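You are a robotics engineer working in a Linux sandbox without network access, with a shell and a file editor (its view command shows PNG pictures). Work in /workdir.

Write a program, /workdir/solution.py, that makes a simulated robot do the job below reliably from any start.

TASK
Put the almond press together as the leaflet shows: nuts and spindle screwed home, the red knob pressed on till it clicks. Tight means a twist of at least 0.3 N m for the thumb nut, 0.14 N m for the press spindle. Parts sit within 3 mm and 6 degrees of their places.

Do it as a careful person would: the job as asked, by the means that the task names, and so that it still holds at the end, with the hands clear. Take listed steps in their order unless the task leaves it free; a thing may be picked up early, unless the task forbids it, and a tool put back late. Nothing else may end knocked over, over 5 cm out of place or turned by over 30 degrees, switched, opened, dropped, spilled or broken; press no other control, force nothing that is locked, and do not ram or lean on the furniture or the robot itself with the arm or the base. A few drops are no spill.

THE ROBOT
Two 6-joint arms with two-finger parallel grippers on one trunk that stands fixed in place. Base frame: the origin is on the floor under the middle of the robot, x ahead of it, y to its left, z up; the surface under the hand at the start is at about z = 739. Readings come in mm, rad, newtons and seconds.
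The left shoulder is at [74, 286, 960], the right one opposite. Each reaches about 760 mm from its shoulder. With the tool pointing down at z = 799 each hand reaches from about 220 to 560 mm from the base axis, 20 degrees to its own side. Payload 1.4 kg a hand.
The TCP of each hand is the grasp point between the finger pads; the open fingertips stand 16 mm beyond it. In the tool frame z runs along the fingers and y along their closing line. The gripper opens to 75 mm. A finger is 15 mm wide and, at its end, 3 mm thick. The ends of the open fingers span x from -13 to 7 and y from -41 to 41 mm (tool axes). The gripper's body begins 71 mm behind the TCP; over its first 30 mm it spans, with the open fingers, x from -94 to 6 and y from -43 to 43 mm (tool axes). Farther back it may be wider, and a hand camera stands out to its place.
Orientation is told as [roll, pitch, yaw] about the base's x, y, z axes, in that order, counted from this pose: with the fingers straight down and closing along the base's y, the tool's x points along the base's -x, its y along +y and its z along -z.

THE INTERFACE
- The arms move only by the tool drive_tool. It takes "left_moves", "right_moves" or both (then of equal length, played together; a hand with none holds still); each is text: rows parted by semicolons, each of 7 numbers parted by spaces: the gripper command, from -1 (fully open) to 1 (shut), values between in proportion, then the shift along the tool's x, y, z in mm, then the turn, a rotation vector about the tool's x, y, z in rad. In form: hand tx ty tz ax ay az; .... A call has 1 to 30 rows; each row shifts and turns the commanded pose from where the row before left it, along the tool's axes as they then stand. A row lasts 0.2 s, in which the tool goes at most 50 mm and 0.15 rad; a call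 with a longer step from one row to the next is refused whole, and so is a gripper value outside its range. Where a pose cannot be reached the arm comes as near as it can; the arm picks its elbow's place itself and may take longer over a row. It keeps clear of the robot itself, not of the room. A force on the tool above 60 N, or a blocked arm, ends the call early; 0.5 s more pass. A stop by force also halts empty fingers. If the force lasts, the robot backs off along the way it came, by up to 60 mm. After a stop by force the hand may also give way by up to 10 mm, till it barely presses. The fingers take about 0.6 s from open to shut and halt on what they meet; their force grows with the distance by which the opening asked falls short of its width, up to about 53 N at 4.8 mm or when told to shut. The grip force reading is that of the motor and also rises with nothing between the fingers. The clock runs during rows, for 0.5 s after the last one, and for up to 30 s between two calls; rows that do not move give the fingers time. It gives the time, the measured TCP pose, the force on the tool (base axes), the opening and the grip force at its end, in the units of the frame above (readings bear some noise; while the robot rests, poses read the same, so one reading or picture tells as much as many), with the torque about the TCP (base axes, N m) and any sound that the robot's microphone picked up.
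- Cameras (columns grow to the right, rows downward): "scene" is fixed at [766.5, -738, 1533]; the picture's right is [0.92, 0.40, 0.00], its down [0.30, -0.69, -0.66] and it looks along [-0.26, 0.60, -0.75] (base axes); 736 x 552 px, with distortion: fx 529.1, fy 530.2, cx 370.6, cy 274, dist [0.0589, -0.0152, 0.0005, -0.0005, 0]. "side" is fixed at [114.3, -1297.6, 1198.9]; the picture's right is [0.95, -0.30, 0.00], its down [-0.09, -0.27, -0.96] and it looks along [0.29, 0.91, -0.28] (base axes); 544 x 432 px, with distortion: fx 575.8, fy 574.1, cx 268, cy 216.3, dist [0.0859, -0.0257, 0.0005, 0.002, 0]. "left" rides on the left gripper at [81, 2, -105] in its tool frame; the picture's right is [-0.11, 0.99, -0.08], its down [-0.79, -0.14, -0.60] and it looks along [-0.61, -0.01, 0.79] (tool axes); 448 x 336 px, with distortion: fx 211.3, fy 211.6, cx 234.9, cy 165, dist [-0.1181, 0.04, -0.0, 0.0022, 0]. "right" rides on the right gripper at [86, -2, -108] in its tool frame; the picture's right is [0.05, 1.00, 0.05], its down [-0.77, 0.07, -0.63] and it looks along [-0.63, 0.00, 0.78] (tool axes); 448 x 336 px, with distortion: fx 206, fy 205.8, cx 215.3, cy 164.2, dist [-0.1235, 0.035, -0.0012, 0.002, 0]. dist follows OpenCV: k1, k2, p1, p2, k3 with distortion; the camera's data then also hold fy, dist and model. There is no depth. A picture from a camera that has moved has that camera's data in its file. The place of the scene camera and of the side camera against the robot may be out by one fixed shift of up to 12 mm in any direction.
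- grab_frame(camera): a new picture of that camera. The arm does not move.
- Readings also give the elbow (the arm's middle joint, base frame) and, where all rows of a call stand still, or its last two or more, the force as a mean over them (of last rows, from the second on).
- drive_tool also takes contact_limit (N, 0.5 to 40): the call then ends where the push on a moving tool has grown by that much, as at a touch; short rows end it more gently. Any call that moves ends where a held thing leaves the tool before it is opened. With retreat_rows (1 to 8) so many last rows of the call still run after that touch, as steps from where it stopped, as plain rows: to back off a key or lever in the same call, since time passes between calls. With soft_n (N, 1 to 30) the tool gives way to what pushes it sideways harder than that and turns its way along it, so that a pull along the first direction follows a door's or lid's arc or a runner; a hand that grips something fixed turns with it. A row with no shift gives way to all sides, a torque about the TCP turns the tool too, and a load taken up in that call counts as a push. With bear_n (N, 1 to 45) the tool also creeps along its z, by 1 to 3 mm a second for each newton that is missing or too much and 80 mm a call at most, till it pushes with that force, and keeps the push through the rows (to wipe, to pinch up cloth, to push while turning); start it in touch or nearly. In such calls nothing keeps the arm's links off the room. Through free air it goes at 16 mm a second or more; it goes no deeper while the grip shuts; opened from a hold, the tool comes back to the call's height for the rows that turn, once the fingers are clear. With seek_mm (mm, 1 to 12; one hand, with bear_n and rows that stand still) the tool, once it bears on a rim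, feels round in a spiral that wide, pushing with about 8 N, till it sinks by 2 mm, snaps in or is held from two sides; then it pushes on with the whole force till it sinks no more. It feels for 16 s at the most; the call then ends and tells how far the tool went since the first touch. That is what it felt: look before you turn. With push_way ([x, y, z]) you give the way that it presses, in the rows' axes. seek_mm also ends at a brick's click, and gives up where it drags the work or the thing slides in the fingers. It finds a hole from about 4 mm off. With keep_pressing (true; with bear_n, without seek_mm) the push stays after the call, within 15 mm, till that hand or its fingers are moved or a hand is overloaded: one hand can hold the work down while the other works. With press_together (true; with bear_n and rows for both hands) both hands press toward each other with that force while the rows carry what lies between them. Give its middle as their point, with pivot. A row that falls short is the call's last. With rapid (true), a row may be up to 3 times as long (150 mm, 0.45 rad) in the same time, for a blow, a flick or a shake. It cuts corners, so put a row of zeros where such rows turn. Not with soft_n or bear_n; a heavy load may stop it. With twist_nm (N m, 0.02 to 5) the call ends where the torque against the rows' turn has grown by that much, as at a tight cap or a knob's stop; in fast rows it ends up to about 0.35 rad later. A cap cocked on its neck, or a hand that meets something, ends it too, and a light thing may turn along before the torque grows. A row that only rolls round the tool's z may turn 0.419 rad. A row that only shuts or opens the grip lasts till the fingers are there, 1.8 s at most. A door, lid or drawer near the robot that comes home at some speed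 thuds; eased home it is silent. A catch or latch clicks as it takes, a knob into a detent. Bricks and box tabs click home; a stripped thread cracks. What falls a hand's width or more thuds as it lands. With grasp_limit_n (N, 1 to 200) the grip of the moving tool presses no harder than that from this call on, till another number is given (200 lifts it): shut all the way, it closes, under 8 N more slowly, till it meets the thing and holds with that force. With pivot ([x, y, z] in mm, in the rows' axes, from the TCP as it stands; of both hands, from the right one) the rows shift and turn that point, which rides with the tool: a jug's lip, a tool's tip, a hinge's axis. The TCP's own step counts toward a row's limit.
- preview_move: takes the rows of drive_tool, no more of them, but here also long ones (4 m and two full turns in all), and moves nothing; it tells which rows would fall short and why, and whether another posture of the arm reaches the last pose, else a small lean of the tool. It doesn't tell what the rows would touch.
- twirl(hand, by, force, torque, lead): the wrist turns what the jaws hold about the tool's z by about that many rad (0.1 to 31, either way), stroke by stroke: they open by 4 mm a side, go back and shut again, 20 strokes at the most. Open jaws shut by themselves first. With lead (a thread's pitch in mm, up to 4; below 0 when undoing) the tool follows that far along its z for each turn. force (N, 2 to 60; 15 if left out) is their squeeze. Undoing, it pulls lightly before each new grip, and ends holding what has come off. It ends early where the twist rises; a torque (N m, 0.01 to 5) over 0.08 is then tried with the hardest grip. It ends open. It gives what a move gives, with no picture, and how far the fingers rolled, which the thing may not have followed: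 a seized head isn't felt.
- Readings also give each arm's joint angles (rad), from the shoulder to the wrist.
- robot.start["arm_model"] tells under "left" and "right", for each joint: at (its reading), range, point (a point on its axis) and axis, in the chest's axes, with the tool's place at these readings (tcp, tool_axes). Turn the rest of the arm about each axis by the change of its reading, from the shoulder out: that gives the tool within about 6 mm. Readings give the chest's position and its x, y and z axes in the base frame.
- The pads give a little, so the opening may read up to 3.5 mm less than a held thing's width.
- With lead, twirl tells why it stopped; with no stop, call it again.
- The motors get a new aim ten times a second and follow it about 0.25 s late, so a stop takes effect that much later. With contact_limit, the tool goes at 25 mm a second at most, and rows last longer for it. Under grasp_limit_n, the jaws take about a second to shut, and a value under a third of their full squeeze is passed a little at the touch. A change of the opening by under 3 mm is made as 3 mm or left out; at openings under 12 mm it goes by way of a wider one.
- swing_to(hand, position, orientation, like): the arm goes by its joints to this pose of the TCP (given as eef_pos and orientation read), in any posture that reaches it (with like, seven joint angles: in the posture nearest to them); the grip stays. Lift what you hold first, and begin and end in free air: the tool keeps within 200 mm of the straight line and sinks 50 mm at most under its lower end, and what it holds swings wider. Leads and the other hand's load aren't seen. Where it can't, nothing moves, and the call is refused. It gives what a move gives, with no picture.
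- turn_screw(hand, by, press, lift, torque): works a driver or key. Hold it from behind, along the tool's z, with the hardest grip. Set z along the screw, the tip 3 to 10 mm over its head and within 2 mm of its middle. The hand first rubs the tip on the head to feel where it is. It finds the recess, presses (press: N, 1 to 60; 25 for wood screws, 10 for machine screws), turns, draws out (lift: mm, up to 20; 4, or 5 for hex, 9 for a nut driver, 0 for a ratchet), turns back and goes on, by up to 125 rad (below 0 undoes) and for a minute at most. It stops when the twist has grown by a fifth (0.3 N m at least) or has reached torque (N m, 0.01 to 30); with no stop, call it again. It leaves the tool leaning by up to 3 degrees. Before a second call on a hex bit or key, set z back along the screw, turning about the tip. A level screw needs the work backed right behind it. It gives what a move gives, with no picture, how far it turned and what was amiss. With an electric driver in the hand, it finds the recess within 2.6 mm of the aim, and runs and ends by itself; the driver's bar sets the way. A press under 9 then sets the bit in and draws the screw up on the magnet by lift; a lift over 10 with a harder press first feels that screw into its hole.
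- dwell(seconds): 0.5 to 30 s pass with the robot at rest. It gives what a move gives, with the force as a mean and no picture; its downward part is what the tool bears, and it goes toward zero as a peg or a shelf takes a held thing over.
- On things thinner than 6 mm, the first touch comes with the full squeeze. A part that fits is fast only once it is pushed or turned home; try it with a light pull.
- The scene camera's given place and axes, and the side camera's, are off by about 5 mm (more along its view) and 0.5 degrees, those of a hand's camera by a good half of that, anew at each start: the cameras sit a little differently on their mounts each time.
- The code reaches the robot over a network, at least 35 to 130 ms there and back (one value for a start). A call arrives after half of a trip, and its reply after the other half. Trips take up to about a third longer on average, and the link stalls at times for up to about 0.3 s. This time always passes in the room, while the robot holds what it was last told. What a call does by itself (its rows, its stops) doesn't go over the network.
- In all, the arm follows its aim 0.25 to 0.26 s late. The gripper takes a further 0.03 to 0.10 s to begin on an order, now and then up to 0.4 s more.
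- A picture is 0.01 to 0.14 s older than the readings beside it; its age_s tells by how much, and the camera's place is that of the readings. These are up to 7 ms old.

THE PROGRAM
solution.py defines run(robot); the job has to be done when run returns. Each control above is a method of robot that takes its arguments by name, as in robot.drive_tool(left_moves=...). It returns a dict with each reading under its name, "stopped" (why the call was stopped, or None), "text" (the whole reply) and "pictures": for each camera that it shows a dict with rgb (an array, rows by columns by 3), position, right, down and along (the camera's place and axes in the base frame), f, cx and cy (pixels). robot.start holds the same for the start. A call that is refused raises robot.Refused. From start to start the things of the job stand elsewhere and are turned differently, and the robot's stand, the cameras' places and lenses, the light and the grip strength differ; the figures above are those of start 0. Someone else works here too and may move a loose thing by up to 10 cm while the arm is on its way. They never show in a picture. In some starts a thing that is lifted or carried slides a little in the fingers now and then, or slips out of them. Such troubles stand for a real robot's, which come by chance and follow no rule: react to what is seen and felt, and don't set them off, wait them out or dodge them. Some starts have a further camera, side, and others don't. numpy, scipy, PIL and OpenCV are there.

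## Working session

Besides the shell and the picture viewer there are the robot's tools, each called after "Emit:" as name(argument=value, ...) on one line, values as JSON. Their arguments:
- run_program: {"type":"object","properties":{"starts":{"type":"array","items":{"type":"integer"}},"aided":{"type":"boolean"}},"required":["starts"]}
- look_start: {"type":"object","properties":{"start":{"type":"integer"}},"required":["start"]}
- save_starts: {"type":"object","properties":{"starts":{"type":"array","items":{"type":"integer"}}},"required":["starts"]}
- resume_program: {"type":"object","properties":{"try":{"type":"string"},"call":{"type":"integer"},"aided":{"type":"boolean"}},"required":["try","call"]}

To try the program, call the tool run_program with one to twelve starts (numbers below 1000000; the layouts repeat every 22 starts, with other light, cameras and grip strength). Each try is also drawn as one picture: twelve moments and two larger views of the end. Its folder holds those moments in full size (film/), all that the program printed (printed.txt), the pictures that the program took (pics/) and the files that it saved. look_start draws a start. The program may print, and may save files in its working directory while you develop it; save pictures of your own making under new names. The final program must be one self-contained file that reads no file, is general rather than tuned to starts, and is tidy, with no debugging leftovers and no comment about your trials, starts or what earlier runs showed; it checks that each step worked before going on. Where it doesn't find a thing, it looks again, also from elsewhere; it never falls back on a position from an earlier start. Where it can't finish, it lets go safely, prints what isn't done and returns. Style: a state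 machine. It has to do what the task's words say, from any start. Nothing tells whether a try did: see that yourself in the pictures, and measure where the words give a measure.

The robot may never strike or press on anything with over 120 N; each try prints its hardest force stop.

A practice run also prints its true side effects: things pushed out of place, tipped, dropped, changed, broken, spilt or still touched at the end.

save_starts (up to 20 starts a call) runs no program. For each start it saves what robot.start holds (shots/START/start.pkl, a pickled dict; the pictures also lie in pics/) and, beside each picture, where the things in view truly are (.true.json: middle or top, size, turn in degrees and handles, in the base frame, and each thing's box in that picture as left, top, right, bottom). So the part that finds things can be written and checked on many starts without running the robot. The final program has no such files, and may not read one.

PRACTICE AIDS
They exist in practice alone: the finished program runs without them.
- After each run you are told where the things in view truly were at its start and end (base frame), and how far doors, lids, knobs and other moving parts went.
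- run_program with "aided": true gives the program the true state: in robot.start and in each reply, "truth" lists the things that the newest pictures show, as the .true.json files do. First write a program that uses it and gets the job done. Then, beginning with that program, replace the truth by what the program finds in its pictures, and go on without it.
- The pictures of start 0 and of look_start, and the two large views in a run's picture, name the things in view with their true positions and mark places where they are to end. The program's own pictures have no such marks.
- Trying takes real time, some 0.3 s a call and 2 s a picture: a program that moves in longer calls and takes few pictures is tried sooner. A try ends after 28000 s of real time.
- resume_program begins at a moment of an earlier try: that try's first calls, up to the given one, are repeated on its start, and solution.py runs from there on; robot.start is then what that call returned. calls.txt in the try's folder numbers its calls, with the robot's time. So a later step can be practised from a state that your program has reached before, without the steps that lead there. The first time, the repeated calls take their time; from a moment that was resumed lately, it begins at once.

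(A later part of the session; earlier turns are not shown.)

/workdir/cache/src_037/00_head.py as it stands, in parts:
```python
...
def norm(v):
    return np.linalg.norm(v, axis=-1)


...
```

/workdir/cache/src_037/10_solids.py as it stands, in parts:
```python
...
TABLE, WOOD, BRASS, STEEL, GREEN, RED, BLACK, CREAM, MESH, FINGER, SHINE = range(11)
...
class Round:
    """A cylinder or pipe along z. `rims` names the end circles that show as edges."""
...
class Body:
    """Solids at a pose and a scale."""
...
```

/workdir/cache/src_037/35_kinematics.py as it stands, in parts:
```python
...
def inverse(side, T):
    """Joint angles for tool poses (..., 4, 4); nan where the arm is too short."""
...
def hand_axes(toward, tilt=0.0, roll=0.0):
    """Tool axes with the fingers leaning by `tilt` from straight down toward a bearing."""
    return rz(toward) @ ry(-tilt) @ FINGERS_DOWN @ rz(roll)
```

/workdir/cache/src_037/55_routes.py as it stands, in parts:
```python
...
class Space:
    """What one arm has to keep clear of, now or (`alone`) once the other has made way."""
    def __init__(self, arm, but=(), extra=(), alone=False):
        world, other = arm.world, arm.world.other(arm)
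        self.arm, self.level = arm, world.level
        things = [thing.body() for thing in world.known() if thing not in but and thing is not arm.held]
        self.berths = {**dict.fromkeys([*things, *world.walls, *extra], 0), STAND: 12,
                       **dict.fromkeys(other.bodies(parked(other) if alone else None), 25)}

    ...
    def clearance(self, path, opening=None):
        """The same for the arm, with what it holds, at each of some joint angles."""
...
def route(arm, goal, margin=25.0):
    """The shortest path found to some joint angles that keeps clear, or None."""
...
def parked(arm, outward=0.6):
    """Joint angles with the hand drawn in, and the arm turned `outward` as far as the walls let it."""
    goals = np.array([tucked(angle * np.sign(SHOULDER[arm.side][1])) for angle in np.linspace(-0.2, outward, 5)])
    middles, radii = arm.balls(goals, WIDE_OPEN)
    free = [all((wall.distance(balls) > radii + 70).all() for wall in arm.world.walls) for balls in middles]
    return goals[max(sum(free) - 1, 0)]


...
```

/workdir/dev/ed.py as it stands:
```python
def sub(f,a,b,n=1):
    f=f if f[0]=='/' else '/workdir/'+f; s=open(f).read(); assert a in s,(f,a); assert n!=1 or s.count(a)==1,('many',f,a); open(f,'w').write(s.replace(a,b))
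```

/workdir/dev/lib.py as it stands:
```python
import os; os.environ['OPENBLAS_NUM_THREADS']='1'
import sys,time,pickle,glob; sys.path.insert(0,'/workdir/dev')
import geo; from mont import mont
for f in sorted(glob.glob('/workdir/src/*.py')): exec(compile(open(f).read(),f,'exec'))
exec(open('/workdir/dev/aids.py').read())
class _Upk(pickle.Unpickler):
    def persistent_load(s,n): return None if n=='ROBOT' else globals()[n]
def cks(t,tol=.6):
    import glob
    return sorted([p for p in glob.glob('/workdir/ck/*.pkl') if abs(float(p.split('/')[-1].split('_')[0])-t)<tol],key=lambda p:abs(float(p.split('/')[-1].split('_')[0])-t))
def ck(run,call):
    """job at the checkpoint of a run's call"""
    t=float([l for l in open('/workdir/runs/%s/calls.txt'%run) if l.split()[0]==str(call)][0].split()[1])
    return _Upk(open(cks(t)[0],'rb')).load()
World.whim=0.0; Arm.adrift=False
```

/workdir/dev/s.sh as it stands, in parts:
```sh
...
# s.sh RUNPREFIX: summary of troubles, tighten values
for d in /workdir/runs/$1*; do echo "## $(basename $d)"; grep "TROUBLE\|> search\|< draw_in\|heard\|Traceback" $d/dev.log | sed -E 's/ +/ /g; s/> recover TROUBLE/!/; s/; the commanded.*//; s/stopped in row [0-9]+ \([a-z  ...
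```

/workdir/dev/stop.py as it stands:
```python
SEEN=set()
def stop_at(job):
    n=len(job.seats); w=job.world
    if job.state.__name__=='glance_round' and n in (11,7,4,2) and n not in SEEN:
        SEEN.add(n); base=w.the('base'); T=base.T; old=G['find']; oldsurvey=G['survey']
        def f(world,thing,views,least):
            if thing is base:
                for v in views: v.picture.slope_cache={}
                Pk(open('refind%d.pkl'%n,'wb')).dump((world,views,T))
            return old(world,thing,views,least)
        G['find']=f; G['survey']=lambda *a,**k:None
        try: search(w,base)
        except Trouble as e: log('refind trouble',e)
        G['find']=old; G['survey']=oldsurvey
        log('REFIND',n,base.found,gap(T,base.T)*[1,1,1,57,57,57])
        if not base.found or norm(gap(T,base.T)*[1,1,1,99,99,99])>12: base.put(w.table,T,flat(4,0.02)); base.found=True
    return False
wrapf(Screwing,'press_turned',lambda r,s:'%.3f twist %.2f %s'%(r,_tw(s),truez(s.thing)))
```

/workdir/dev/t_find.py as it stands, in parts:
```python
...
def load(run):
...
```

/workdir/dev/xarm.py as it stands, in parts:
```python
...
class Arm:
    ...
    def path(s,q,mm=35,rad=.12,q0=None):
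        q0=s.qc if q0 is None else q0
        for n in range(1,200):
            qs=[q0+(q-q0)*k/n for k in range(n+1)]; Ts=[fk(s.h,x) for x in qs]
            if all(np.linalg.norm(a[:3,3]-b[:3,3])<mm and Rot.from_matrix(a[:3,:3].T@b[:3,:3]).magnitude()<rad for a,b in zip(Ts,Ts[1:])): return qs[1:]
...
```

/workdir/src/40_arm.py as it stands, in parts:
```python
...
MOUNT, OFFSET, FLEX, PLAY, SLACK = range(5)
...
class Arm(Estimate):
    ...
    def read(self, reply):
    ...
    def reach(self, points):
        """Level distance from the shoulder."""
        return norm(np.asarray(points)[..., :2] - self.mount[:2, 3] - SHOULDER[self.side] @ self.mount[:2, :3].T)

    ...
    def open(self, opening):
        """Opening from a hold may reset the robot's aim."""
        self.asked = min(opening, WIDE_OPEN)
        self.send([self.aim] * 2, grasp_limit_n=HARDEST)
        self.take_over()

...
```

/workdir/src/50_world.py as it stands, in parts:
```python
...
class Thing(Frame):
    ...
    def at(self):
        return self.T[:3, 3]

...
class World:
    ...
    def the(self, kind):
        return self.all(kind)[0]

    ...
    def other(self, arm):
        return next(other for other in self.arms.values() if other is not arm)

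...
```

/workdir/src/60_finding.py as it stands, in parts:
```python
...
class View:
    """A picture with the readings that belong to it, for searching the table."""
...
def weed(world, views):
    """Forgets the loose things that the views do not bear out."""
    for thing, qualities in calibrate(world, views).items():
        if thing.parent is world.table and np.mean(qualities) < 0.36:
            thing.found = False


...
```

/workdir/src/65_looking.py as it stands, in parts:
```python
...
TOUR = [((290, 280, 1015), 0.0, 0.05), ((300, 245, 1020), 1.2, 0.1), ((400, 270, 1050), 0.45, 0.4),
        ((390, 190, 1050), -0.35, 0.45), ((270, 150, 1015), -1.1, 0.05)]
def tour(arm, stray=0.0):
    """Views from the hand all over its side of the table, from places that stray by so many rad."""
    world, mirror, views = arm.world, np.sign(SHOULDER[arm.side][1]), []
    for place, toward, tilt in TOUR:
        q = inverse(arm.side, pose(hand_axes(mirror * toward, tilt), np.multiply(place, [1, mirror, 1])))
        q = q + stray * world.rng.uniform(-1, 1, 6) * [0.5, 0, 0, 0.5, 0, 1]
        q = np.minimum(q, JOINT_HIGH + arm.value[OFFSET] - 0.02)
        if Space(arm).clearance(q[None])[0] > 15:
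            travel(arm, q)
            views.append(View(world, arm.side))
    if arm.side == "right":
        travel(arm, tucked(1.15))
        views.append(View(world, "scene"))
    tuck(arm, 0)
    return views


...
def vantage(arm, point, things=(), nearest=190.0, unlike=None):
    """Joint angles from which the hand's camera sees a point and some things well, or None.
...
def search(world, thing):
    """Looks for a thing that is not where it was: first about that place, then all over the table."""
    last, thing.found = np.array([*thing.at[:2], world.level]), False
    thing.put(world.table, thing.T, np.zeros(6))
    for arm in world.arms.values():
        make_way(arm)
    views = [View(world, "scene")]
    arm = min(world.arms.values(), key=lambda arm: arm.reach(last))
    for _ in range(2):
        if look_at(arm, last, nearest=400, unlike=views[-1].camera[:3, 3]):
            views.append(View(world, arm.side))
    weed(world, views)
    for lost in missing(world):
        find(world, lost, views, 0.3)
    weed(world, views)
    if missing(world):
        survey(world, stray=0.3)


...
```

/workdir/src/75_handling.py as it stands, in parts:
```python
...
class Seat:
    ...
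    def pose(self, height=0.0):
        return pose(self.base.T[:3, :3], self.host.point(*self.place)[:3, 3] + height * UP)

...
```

View /workdir/v/a.png

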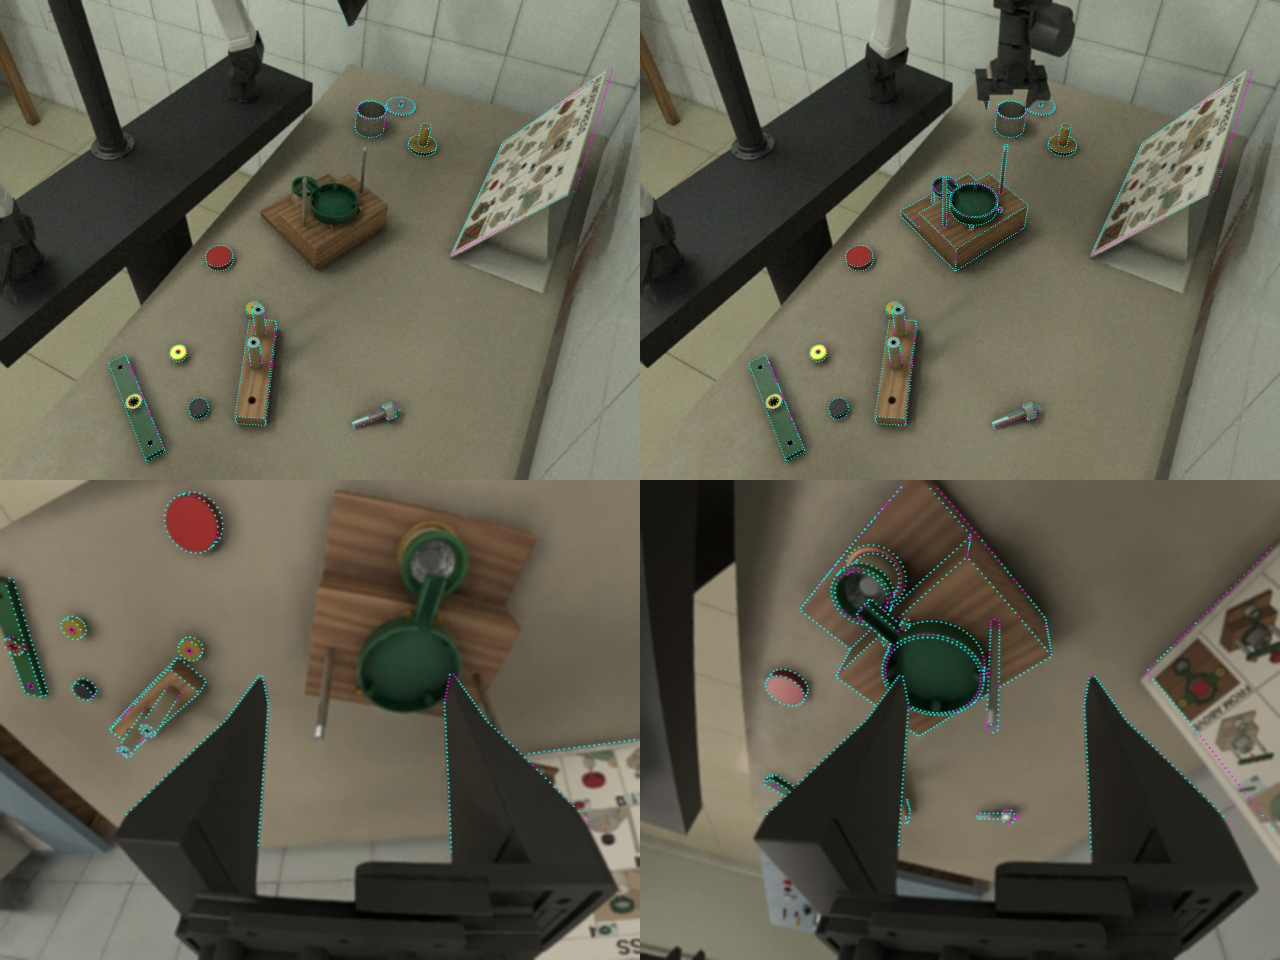

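```bash
cd /workdir && python3 - <<'E'
import sys; sys.path.insert(0,'dev')
from ed import sub
S='src/'
if 'may stand anywhere' not in open(S+'55_routes.py').read():
  sub(S+'55_routes.py','''        self.berths = {''','''        if not world.the("base").found:  # it may stand anywhere about its last place
            things.append(Body([Round(WOOD, 220, 0, 220)], world.the("base").T))
        self.berths = {''')
  sub(S+'65_looking.py','''    last, thing.found = np.array([*thing.at[:2], world.level]), False
''','''    last = np.array([*thing.at[:2], world.level])
''')
  sub(S+'65_looking.py','''            views.append(View(world, arm.side))
    weed(world, views)
''','''            views.append(View(world, arm.side))
    thing.found = False
    weed(world, views)
''')
E
cat > /tmp/t.py <<'E'
exec(open('/workdir/dev/lib.py').read())
np.set_printoptions(precision=0,suppress=True,linewidth=200)
for f in sorted(glob.glob('/workdir/runs/039*/refind[12]*.pkl')):
    w,views,T=_Upk(open(f,'rb')).load(); base=w.the('base'); last=base.at
    for a in w.arms.values(): a.motor=parked(a)-a.value[OFFSET]
    a=min(w.arms.values(),key=lambda a:a.reach(last)); out=[]; un=views[0].camera[:3,3]
    for _ in range(2):
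        q=vantage(a,last,nearest=400,unlike=un); p=None if q is None else route(a,q)
        if p is not None: a.motor=q-a.value[OFFSET]; un=a.camera.T[:3,3]
        out.append((q is not None,p is not None,round(norm(un-last))))
    tours=[Space(a).clearance(inverse(a.side, pose(hand_axes(m*t,ti), np.multiply(pl,[1,m,1])))[None])[0] for a,m in ((w.arms['left'],1),(w.arms['right'],-1)) for pl,t,ti in TOUR if not setattr(w.other(a),'motor',parked(w.other(a),0))]
    print(f[-24:],out,np.array(tours))
E
python3 /tmp/t.py
```

```text
39_start156/refind11.pkl [(True, True, 400), (True, True, 405)] [40. 40. 40. 40. 40. 38. 40. 40. 40. 37.]
039_start156/refind2.pkl [(True, True, 424), (True, True, 429)] [40. 40. 40. 40. 40. 38. 40. 40. 40. 37.]
39_start158/refind11.pkl [(True, True, 407), (True, True, 402)] [40. 40. 40. 40. 40. 40. 40. 40. 40. 40.]
039_start158/refind2.pkl [(True, True, 401), (True, True, 401)] [40. 40. 40. 40. 39. 40. 40. 40. 40. 40.]
039_start20/refind11.pkl [(True, True, 404), (True, True, 432)] [40. 40. 40. 40. 40. 40. 40. 40. 40. 40.]
/039_start20/refind2.pkl [(True, True, 422), (True, True, 403)] [40. 40. 40. 40. 40. 40. 40. 40. 40. 40.]
039_start21/refind11.pkl [(True, True, 403), (True, True, 443)] [40. 40. 40. 40. 40. 40. 40. 40. 40. 40.]
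/039_start21/refind2.pkl [(True, True, 463), (True, True, 404)] [40. 40. 40. 40. 40. 40. 40. 40. 40. 40.]
```

```bash
cd /workdir && python3 - <<'E'
import sys; sys.path.insert(0,'dev')
from ed import sub
S='src/'
sub(S+'65_looking.py','''    thing.found = False
    weed(world, views)
''','''    weed(world, views)
''')
sub(S+'65_looking.py','''    views = [View(world, "scene")]
    arm = min(''','''    thing.found = False
    views = [View(world, "scene")]
    arm = min(''')
E
sed -n '/^def search/,/^def glance/p' src/65_looking.py; grep -l "left the tool" runs/*/dev.log | while read f; do grep -B12 "left the tool" $f | grep "== \|left the tool" | grep -v TROUBLE | sed -E 's/ +/ /g; s/; the commanded.*//' | cut -c1-90 | tr '\n' '|' | sed "s|^|$(echo $f | cut -d/ -f2): |" | cut -c1-400; echo; done
```

```text
def search(world, thing):
    """Looks for a thing that is not where it was: first about that place, then all over the table."""
    last = np.array([*thing.at[:2], world.level])
    thing.put(world.table, thing.T, np.zeros(6))
    for arm in world.arms.values():
        make_way(arm)
    thing.found = False
    views = [View(world, "scene")]
    arm = min(world.arms.values(), key=lambda arm: arm.reach(last))
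    for _ in range(2):
        if look_at(arm, last, nearest=400, unlike=views[-1].camera[:3, 3]):
            views.append(View(world, arm.side))
    weed(world, views)
    for lost in missing(world):
        find(world, lost, views, 0.3)
    weed(world, views)
    if missing(world):
        survey(world, stray=0.3)


def glance(world):
018_start28:  564 1270 [drive_tool] stopped in row 25 (right hand): the held thing left the tool|<run_path>.Trouble: the right arm stopped: stopped in row 25 (right hand): the held thing |

023_start101:  103 264 == make_room nut (ck 102) cpu 54| 103 264 == draw_base nut (ck 102) cpu 54| 117 297 [drive_tool] stopped in row 11 (left hand): the held thing left the tool| 118 298 == recover base (ck 118) cpu 57| 131 326 == make_room base (ck 130) cpu 63| 131 326 == draw_base base (ck 130) cpu 63| 149 368 [drive_tool] stopped in row 6 (right hand): the held thing left the tool| 150 369 ==

023_start89:  0 0 == look_round (ck 0) cpu 1| 30 58 == make_room (ck 30) cpu 36| 30 58 == draw_base (ck 30) cpu 36| 46 118 [drive_tool] stopped in row 8 (right hand): the held thing left the tool| 47 119 == recover base (ck 47) cpu 39|

023_start98:  172 355 == tick_off pan (ck 169) cpu 67| 172 355 == make_room (ck 169) cpu 67| 172 355 == choose (ck 169) cpu 67| 173 355 == take sieve (ck 169) cpu 68| 182 383 == fit sieve (ck 182) cpu 69| 184 387 [drive_tool] stopped in row 6 (left hand): the held thing left the tool| 185 388 == recover sieve (ck 185) cpu 70| 556 1200 [drive_tool] stopped in row 29 (left hand): the held thing left

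023_start99:  591 1281 [drive_tool] stopped in row 4 (right hand): the held thing left the tool| 730 1623 [drive_tool] stopped in row 25 (right hand): the held thing left the tool|

026_start104:  137 299 == make_room strainer (ck 136) cpu 33| 137 299 == choose strainer (ck 136) cpu 33| 137 299 == pull strainer (ck 136) cpu 35| 148 333 [drive_tool] stopped in row 9 (right hand): the held thing left the tool| 149 333 == recover strainer (ck 149) cpu 36| 161 357 == make_room strainer (ck 160) cpu 37| 161 357 == choose strainer (ck 160) cpu 37| 161 357 == pull strainer (ck 160) 

026_start107:  83 188 == make_room ram (ck 82) cpu 28| 83 188 == draw_base ram (ck 82) cpu 28| 98 216 [drive_tool] stopped in row 4 (left hand): the held thing left the tool| 99 216 == recover base (ck 99) cpu 29| 616 1298 [drive_tool] stopped in row 30 (left hand): the held thing left the tool|

027_start112:  497 1032 [drive_tool] stopped in row 29 (right hand): the held thing left the tool|

027_start117:  544 1090 [drive_tool] stopped in row 1 (right hand): the held thing left the tool| 551 1107 [drive_tool] stopped in row 21 (right hand): the held thing left the tool|

028_start117:  556 1114 [drive_tool] stopped in row 1 (right hand): the held thing left the tool|

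029_start114:  643 1309 [drive_tool] stopped in row 28 (left hand): the held thing left the tool| 656 1347 [drive_tool] stopped in row 29 (left hand): the held thing left the tool| 815 1730 == make_room spindle (ck 814) cpu 92| 815 1730 == choose spindle (ck 814) cpu 92| 815 1730 == take spindle (ck 814) cpu 97| 821 1752 [drive_tool] stopped in row 9 (right hand): the held thing left the tool| 822

029_start118:  72 168 == make_room pan (ck 71) cpu 30| 72 168 == take spindle (ck 71) cpu 33| 82 196 == put_aside spindle (ck 82) cpu 34| 83 199 [drive_tool] heard: thud | stopped in row 10 (left hand): the held thing left the | 84 200 == recover spindle (ck 84) cpu 34| 188 401 == make_room base (ck 187) cpu 55| 188 401 == draw_base base (ck 187) cpu 55| 201 431 [drive_tool] stopped in row 7 (left

030_start118:  192 416 == make_room base (ck 191) cpu 12| 192 416 == draw_base base (ck 191) cpu 12| 205 446 [drive_tool] stopped in row 8 (left hand): the held thing left the tool| 206 447 == recover base (ck 206) cpu 14|

035_start125:  652 1358 [drive_tool] stopped in row 28 (left hand): the held thing left the tool| 922 2027 == make_room spindle (ck 921) cpu 125| 922 2027 == choose spindle (ck 921) cpu 125| 922 2027 == take spindle (ck 921) cpu 126| 931 2054 [drive_tool] stopped in row 9 (left hand): the held thing left the tool| 932 2055 == recover spindle (ck 932) cpu 126|

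035_start127:  582 1247 [drive_tool] stopped in row 29 (left hand): the held thing left the tool| 714 1563 [drive_tool] stopped in row 30 (left hand): the held thing left the tool|

037_start124:  831 1712 [drive_tool] stopped in row 28 (left hand): the held thing left the tool|

037_start128:  603 1212 [drive_tool] stopped in row 17 (right hand): the held thing left the tool|

037_start140:  92 212 [drive_tool] head pan, tilt: [0.52, 1.038] | stopped in row 7 (left hand): the hel| 93 213 == recover base (ck 93) cpu 37| 121 269 [drive_tool] head pan, tilt: [0.52, 1.038] | stopped in row 10 (left hand): the h| 122 270 == recover base (ck 122) cpu 43|

039_start156:  799 1531 [drive_tool] stopped in row 30 (right hand): the held thing left the tool| 800 1532 [swing_to] stopped (right hand): the held thing left the tool| 819 1590 [drive_tool] stopped in row 25 (right hand): the held thing left the tool|

039_start21:  584 1151 [drive_tool] stopped in row 29 (right hand): the held thing left the tool|
```

```bash
cd /workdir && ls && ls dev src && wc -l src/*.py
```

```text
cache
ck
dev
pics
runs
shots
solution.py
src
start0
v
dev:
__pycache__
aids.py
both.sh
build.py
cal.pkl
cal_a.pkl
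cal_b.pkl
dims.pkl
ed.py
fit0.py
fit1.py
fit2.py
fit3.py
fit4.py
geo.py
harness.py
hooks.py
l.sh
lib.py
lint.py
m.py
mont.py
plot.py
s.sh
shapes_p.py
stop.py
t_cache.py
t_cal.py
t_drag.py
t_find.py
t_leaf.py
t_maps.py
t_plan.py
t_refind.py
t_site.py
t_stats.py
t_top.py
t_top2.py
t_weed.py
t_zoom.py
x_e1.py
x_job.py
x_survey.py
xarm.py

src:
00_head.py
10_solids.py
15_shapes.py
20_picture.py
30_belief.py
35_kinematics.py
40_arm.py
50_world.py
55_routes.py
60_finding.py
65_looking.py
70_gripping.py
75_handling.py
80_arranging.py
82_raking.py
85_fastening.py
90_job.py
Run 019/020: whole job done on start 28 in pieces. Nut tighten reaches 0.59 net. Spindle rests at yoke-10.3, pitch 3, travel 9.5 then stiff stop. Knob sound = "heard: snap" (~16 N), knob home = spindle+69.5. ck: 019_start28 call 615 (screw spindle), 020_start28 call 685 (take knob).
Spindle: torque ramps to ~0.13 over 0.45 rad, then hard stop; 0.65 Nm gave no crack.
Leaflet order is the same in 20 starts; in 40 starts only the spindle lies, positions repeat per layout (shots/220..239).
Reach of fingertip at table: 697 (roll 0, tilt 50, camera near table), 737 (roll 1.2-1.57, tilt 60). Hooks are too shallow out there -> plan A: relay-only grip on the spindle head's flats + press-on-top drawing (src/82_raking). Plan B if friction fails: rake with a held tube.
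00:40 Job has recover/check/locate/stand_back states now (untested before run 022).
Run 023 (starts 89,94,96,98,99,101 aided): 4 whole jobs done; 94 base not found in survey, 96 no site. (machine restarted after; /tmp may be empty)
    97 src/00_head.py
   137 src/10_solids.py
    49 src/15_shapes.py
   189 src/20_picture.py
   101 src/30_belief.py
    58 src/35_kinematics.py
   284 src/40_arm.py
   210 src/50_world.py
   115 src/55_routes.py
   311 src/60_finding.py
   115 src/65_looking.py
   156 src/70_gripping.py
   261 src/75_handling.py
   180 src/80_arranging.py
    87 src/82_raking.py
   118 src/85_fastening.py
   201 src/90_job.py
  2669 total
```

```bash
cd /workdir && mv dev/stop.py dev/stop_refind.py.off && python3 dev/build.py && python3 dev/lint.py; wc -l solution.py; cat dev/build.py; cat src/90_job.py
```

```text
2701 lines
unused local edges eye
2701 lines; over 120: 0 over 125: 0 over 130: 0 max 120
2701 solution.py
import glob,sys
def source(upto='99'):
    return '\n\n'.join(open(f).read().rstrip('\n')+'\n' for f in sorted(glob.glob('/workdir/src/*.py')) if f.split('/')[-1][:2]<=upto)
if __name__=='__main__':
    s=source()
    for f in sys.argv[1:]: s+='\n\n'+open(f).read()
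    open('/workdir/solution.py','w').write(s); compile(s,'solution.py','exec'); print(len(s.splitlines()),'lines')
# ---------------------------------------------------------------- the job

# The leaflet's steps: the part, what it goes on, its place there, and how deep it goes in or over.
STEPS = [
    ("cup", "base", (0, RING_Y, SHELF_Z + 1.3), 3),
    ("strainer", "cup", (0, 0, 21.5), 14),
    ("pan", "base", (0, AXIS_Y, BLOCK_Z + 1.2), 7),
    ("sieve", "pan", (0, 0, 4.5), 12),
    ("basket", "pan", (0, 0, 8), 8),
    ("ram", "basket", (0, 0, 0.5), 57),
    ("cap", "ram", (0, 0, 57), 8),
    *[("tube", "base", (x, AXIS_Y, BLOCK_Z + 1), 127.5) for x in (-ROD_X, ROD_X)],
    ("yoke", "base", (0, AXIS_Y, 172.7), 26.3),
    *[("nut", "base", (x, AXIS_Y, 193), 6) for x in (-ROD_X, ROD_X)],
    ("spindle", "yoke", (0, 0, -10.3), 30),
    ("knob", "spindle", (0, 0, 70.3), 9.3)]
PATIENCE = 70  # states that may pass without a step being ticked off


class Job:
    """The state machine. Each state is a method that does its step, checks it and returns the next state."""

    def __init__(self, robot):
        self.world = world = World(robot)
        self.seats = [Seat(world, *step) for step in STEPS]
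        self.state, self.patience = self.look_round, PATIENCE
        self.site = self.thing = self.plan = self.stopover = self.trouble = None
        self.cameras, self.stuck, self.failures = [], [], 0
        self.leeway = 1.6  # mm by which the cap may seem to be off the spindle's axis

    def step(self):
        self.patience -= 1
        try:
            self.state = self.state() if self.patience > 0 else self.stand_back()
        except (Trouble, ValueError) as trouble:
            self.state, self.trouble = self.recover, trouble

    def part(self):
        """The part for the leaflet's next step."""
        return next(thing for thing in self.world.all(self.seats[0].kind) if thing.seat in (None, self.seats[0]))

    def look_round(self):
        world = self.world
        for arm in world.arms.values():
            arm.take_over()
        for stray in (0.0, 0.3, 0.3):
            survey(world, stray)
            if world.known() == world.things:
                break
        for thing in (world.the("base"), self.part()):
            if not thing.found:
                self.trouble = f"the {thing.kind} is not to be seen"
                return self.stand_back
        return self.make_room

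    def make_room(self):
        """Clears the base's way to where the hands can work on it."""
        world, base = self.world, self.world.the("base")
        if not (base.found and self.part().found):
            return self.look_round
        self.site, in_way = choose_site(world, self.stuck)
        for self.thing in in_way:
            relay = plan_relay(world, Grips(world, self.thing), self.site)
            if relay:
                self.plan, self.stopover = relay
                return self.take
        if in_way:
            self.stuck += in_way
            return self.make_room
        return self.draw_base if norm(self.site[:3, 3] - base.at) > 0 else self.choose

    def draw_base(self):
        self.thing = self.world.the("base")
        drag(self.world, self.site)
        return self.make_room

    def choose(self):
        """Decides how the next part gets to its seat: at once, by a stopover, or after something has been shifted."""
        world, seat, self.thing = self.world, self.seats[0], self.part()
        ways = Grips(world, self.thing)
        self.plan, self.stopover = ways.plan(ways.fitting(seat)), None
        if self.plan:
            return self.take
        relay = plan_relay(world, ways, self.site, seat)
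        neighbour = None if ways.plan() else hindrance(world, self.thing)
        if neighbour:
            relay = plan_relay(world, Grips(world, neighbour), self.site)
        if not relay:
            self.plan = best_pull(world, ways)
            return self.pull
        self.thing, (self.plan, self.stopover) = neighbour or self.thing, relay
        return self.take

    def pull(self):
        draw_in(self.world, self.thing, self.plan)
        return self.make_room

    def take(self):
        make_way(self.plan.arm)
        self.failures = 0
        if not pick(self.plan, self.thing):
            return self.make_room
        return self.fit if self.stopover is None else self.put_aside

    def put_aside(self):
        arm = self.plan.arm
        set_down(arm, spare_places(arm) if self.failures else self.stopover @ grips(self.thing)[1])
        return self.make_room

    def fit(self):
        base = self.world.the("base")
        if not still_there(self.world, "scene", base):
            search(self.world, base)
        fitting = Fitting(self.plan.arm, self.seats[0])
        fitting.approach()
        fitting.enter()
        fitting.lower()
        if self.thing.kind in PAN_PLAY:
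            fitting.centre()
        fitting.release()
        self.cameras = fitting.cameras
        return self.check

    def check(self):
        """Sees whether the part sits right. One that is ajar, or a cap off the spindle's axis, is taken up again."""
        thing, cameras, self.cameras = self.thing, self.cameras, []
        if not inspect(self.world, thing, cameras):
            thing.seat = None
            return self.locate
        if not thing.seat.holds(thing):
            return self.make_room
        if thing.kind == "cap" and norm(thing.seat.off_axis(thing)) > self.leeway:
            self.leeway += 0.3
            return self.make_room
        return self.screw if thing.kind in THREADED else self.press if thing.kind == "knob" else self.tick_off

    def screw(self):
        screwing = Screwing(self.world, self.thing)
        thread, strokes = screwing.thread, screwing.thread.travel / screwing.advance
        screwing.come()
        for count in range(int(1.5 * strokes) + 4):
            if screwing.left() > (0.3 if count < strokes - 1 else 1.5) and count < 1.5 * strokes:
                screwing.stroke()
            elif screwing.tighten() > thread.tight + 0.06 and screwing.left() < 2.5:
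                withdraw(screwing.arm, 35)
                return self.tick_off
        raise Trouble(f"the {self.thing.kind} does not get tight")

    def press(self):
        if not press_on(self.world, self.thing):
            raise Trouble("the knob has not clicked")
        return self.tick_off

    def tick_off(self):
        self.seats.pop(0)
        self.world.heard, self.world.whim, self.patience, self.thing = "", 0.0, PATIENCE, None
        return self.glance_round if self.seats else self.stand_back

    def glance_round(self):
        glance(self.world)
        return self.make_room

    def recover(self):
        """Gets the hands into free air. A part that is still held gets a second try, and then a new grip."""
        self.failures += 1
        self.world.whim += 0.7
        self.stuck.clear()
        for arm in self.world.arms.values():
            back_off(arm)
        if any(arm.held for arm in self.world.arms.values()):
            return self.fit if self.stopover is None and self.failures < 2 else self.put_aside
        return self.make_room if not self.thing else self.check if self.thing.seat else self.locate

    def locate(self):
        """Finds a thing that may have got anywhere, its own seat included."""
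        thing, seat = self.thing, self.seats[0]
        if thing is self.part() and thing.parent is self.world.table and norm((thing.at - seat.pose()[:3, 3])[:2]) < 15:
            seat.take(thing)
            return self.check
        search(self.world, thing)
        return self.make_room

    def stand_back(self):
        """Sets down what is still held, gets both hands clear and tells what is left undone."""
        arms = list(self.world.arms.values())
        for arm in arms * 3:
            with contextlib.suppress(Trouble, ValueError):
                back_off(arm)
                if arm.held:
                    set_down(arm, spare_places(arm))
        for arm in arms:
            with contextlib.suppress(Trouble):
                make_way(arm)
        if self.seats:
            print(f"Not fitted: {', '.join(seat.kind for seat in self.seats)}. Last trouble: {self.trouble}.")


def run(robot):
    job = Job(robot)
    while job.state:
        job.step()
```

```bash
cd /workdir && cat src/00_head.py src/85_fastening.py; cat dev/s.sh dev/l.sh; ls runs | tail -20
```

```text
"""Puts the almond press together as its leaflet shows."""

import collections
import contextlib
import copy
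import functools
import itertools
import math

import cv2
import numpy as np
from scipy import ndimage
from scipy.spatial import ConvexHull
from scipy.spatial.transform import Rotation

PI = math.pi
UP = np.array([0.0, 0.0, 1.0])


# ---------------------------------------------------------------- poses

def turn(axis, angle):
    """Rotations about x, y or z (0, 1, 2) by one angle or by an array of them."""
    i, j = (axis + 1) % 3, (axis + 2) % 3
    R = np.zeros(np.shape(angle) + (3, 3))
    R[..., axis, axis] = 1
    R[..., i, i] = R[..., j, j] = np.cos(angle)
    R[..., j, i] = np.sin(angle)
    R[..., i, j] = -R[..., j, i]
    return R


rx, ry, rz = (functools.partial(turn, axis) for axis in range(3))


def rot(vector):
    return cv2.Rodrigues(np.array(vector, float))[0]


def rotvec(R):
    return Rotation.from_matrix(R).as_rotvec()


def swing(a, b):
    """The least rotation that turns the unit vector a into b."""
    axis = np.cross(a, b)
    return rot(unit(axis) * math.atan2(norm(axis), a @ b))


def pose(R=np.eye(3), p=(0, 0, 0)):
    T = np.zeros(np.broadcast_shapes(R.shape[:-2], np.shape(p)[:-1]) + (4, 4))
    T[..., :3, :3], T[..., :3, 3], T[..., 3, 3] = R, p, 1
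    return T


def shift(x=0.0, y=0.0, z=0.0):
    return pose(p=(x, y, z))


def inv(T):
    return pose(T[:3, :3].T, -T[:3, :3].T @ T[:3, 3])


def apply(T, points):
    origin = T[:3, 3] if T.ndim == 2 else T[..., None, :3, 3]
    return np.asarray(points, float) @ T[..., :3, :3].swapaxes(-1, -2) + origin


def nudge(T, twist):
    """T shifted by twist[:3] and turned about its own origin by twist[3:], in outer axes."""
    return pose(rot(twist[3:]) @ T[:3, :3], T[:3, 3] + twist[:3])


def gap(A, B):
    """The twist that nudges A onto B."""
    return np.concatenate([B[:3, 3] - A[:3, 3], rotvec(B[:3, :3] @ A[:3, :3].T)])


def norm(v):
    return np.linalg.norm(v, axis=-1)


def unit(v):
    return v / (norm(v)[..., None] + 1e-12)


def bearing(v):
    return math.atan2(v[1], v[0])


def heading(angle):
    return np.array([math.cos(angle), math.sin(angle), 0.0])


def lean(T):
    """Angle between a pose's z axis and the vertical."""
    return math.acos(np.clip(T[2, 2], -1, 1))
# ---------------------------------------------------------------- screwing and pressing

# For each threaded part: where the pads bite on it, its pitch, its way from the thread's start to home,
# the twist (N m) that counts as tight, and the twist to stop at.
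Thread = collections.namedtuple("Thread", "bite pitch travel tight enough")
THREADED = {"nut": Thread(12.5, 1.25, 8.7, 0.3, 0.5), "spindle": Thread(63.5, 3.0, 9.5, 0.14, 0.3)}
STROKE = 1.7


class Screwing:
    """Turns a part down its thread from above, stroke by stroke."""

    def __init__(self, world, thing):
        self.world, self.thing, self.thread = world, thing, THREADED[thing.kind]
        self.arm = min(world.arms.values(), key=lambda arm: abs(arm.reach(thing.at) - 300))
        self.place, self.toward = thing.at, bearing(thing.at - SHOULDER[self.arm.side])
        self.gape, self.stood = HOLDS[thing.kind].width + 20, thing.parent.T
        self.advance = self.thread.pitch * STROKE / PI

    def tool(self, roll, lift=0.0):
        """The tool's pose at a roll of the wrist, as upright as the wrist can bend and still give way."""
        R = hand_axes(self.toward, np.arange(0, 0.3, 0.004), roll)
        poses = pose(R, self.thing.at + UP * (self.thread.bite * self.world.size + lift) - R @ BITE)
        return poses[((self.arm.solve(poses) - self.arm.value[OFFSET])[:, 3] < JOINT_HIGH[3] - 0.04).argmax()]

    def left(self):
        """How far (mm) the part seems to be from home."""
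        return self.thing.at[2] - self.thing.seat.pose(-self.thread.travel)[2, 3]

    def roll(self, end, step=0.125, way=np.zeros(3)):
        start = self.angle()
        shares = np.linspace(0, 1, 2 + int(abs(end - start) / step))[1:]
        poses = [pose(p=share * way) @ self.tool(start + share * (end - start)) for share in shares]
        self.arm.follow(self.arm.through(poses), settle=0, touching=True)

    def angle(self):
        return rotvec(hand_axes(self.toward).T @ self.arm.T[:3, :3])[2]

    def twist(self):
        """The torque against the wrist's turn, with its own friction."""
        return self.world.reply[f"{self.arm.side}_wrist_torque"][2]

    def press_turned(self):
        """How far the whole press has turned along since the jaws were shut."""
        watch_press(self.world, [self.arm.side, "scene"], pushed=2.5)
        return -gap(self.stood, self.thing.parent.T)[5]

    def shut(self, squeeze):
        self.stood = self.thing.parent.T
        self.arm.shut(squeeze)
        if abs(self.arm.opening - HOLDS[self.thing.kind].width * self.world.size) > 4:
            raise Trouble(f"the jaws missed the {self.thing.kind}")

    def come(self):
        arm = self.arm
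        make_way(arm)
        arm.asked = self.gape
        travel(arm, arm.through([self.tool(-STROKE, 25)])[0])
        watch_press(self.world, [arm.side, "scene"])
        arm.move(self.tool(-STROKE), speed=30.0, within=2.0)

    def go_back(self, sunk):
        """Lets go of the part, which should have gone down by so much, and winds the wrist back."""
        self.thing.correct(np.array([0, 0, -sunk, 0, 0, 0]))
        self.thing.loosen(flat(0.1, height=0.3 * self.thread.pitch, tip=0.003))
        self.arm.open(self.gape)
        self.roll(-STROKE)
        watch_press(self.world, [self.arm.side], pushed=2.5)

    def stroke(self):
        """One quick turn of the wrist, with a squeeze so light that the pads slip once the part is home.

        A press that has crept away is drawn back meanwhile.
        """
        back = np.clip(self.place - self.thing.at, -6, 6)
        self.shut(14)
        with contextlib.suppress(Slip):
            self.roll(STROKE, way=np.array([*back[:2], -self.advance - 0.5]))
        self.go_back(self.advance)

    def tighten(self):
        """Turns in small steps with the hardest grip. Gives the greatest twist that the part has taken."""
        self.roll(0.1 - STROKE, 0.025)
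        friction, most, asked, end = np.clip(self.twist(), 0.07, 0.15), 0.0, self.angle(), STROKE
        self.shut(HARDEST)
        with contextlib.suppress(Slip):
            while asked < end and most < self.thread.enough:
                asked += 0.035 if self.twist() - friction > 0.06 or asked < 0.25 - STROKE else 0.12
                self.roll(asked, 0.05)
                most = max(most, self.twist() - friction)
                if most > 0.2:
                    end = asked if self.press_turned() > 0.07 else min(end, asked + 0.65)
            self.arm.relax()
        self.go_back(self.advance * (asked + STROKE) / (2 * STROKE))
        return most


def press_on(world, thing):
    """Presses a part down with the shut fingertips, harder and harder. True once it has clicked."""
    arm = min(world.arms.values(), key=lambda arm: arm.reach(thing.at))

    def tool(height):
        # At this tilt the push runs through the wrist.
        R = hand_axes(bearing(thing.at - SHOULDER[arm.side]), 0.17)
        return pose(R, thing.point(z=15)[:3, 3] + height * UP - R @ [6, 0, 15])

    make_way(arm)
    arm.asked = 8.0
    travel(arm, arm.through([tool(15)])[0])
    watch_press(world, [arm.side, "scene"])
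    arm.move(tool(4), speed=20.0, within=2.0)
    arm.follow(arm.line(tool(-2), 10.0), touching=True)
    for force in range(8, 50, 8):
        if "snap" not in world.heard:
            arm.follow(arm.through([tool(-3)] * 4), wrench=np.array([0, 0, -force, 0, 0, 0]))
    arm.relax()
    withdraw(arm, 25)
    return "snap" in world.heard
#!/bin/bash
# s.sh RUNPREFIX: summary of troubles, tighten values
for d in /workdir/runs/$1*; do echo "## $(basename $d)"; grep "TROUBLE\|> search\|< draw_in\|heard\|Traceback" $d/dev.log | sed -E 's/ +/ /g; s/> recover TROUBLE/!/; s/; the commanded.*//; s/stopped in row [0-9]+ \([a-z ]*\): //' | cut -c1-110 | awk '{k=$0; sub(/^ *[0-9]+ +[0-9]+/,"",k); if(k!=p) print $1 k; p=k}' | head -${2:-16} | tr '\n' '|'; echo; grep "< tighten" $d/dev.log | awk '{printf "T %s left %s; ",$5,$7}'; echo "pecks: $(awk '/== fit/{if(n)printf "%s:%d ",k,n; k=$5; n=0} /< dip/{n++} END{printf "%s:%d",k,n}' $d/dev.log)"; done
#!/bin/bash
# l.sh RUN [from-call] [to-call]: compact log
awk -v a=${2:-0} -v b=${3:-99999} '($1+0>=a && $1+0<=b) || /Trouble|Error/' /workdir/runs/$1*/dev.log | grep -v '^ *File\|^ *[~^]\|< measure.*cup\|track\|== choose\|SQ \|< move\|choose_site\|== make_room\|look_at' | sed -E 's/ M \[[^]]*\]//; s/ at \[[^]]*\]//; s/ yaw [-0-9.]+\/[-0-9]+//; s/ +/ /g; s/\[ /[/g; s/cpu [0-9]+//; s/, .size.*//' | cut -c1-170
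035_start116
035_start124
035_start125
035_start127
036_start124
036_start128
036_start132
036_start140
037_start124
037_start128
037_start132
037_start140
038_start155
038_start157
038_start20
038_start21
039_start156
039_start158
039_start20
039_start21
```

```bash
cd /workdir && ls dev/stop* && python3 dev/build.py && cp solution.py cache/solution_040.py
```

```text
dev/stop_refind.py.off
2701 lines
```

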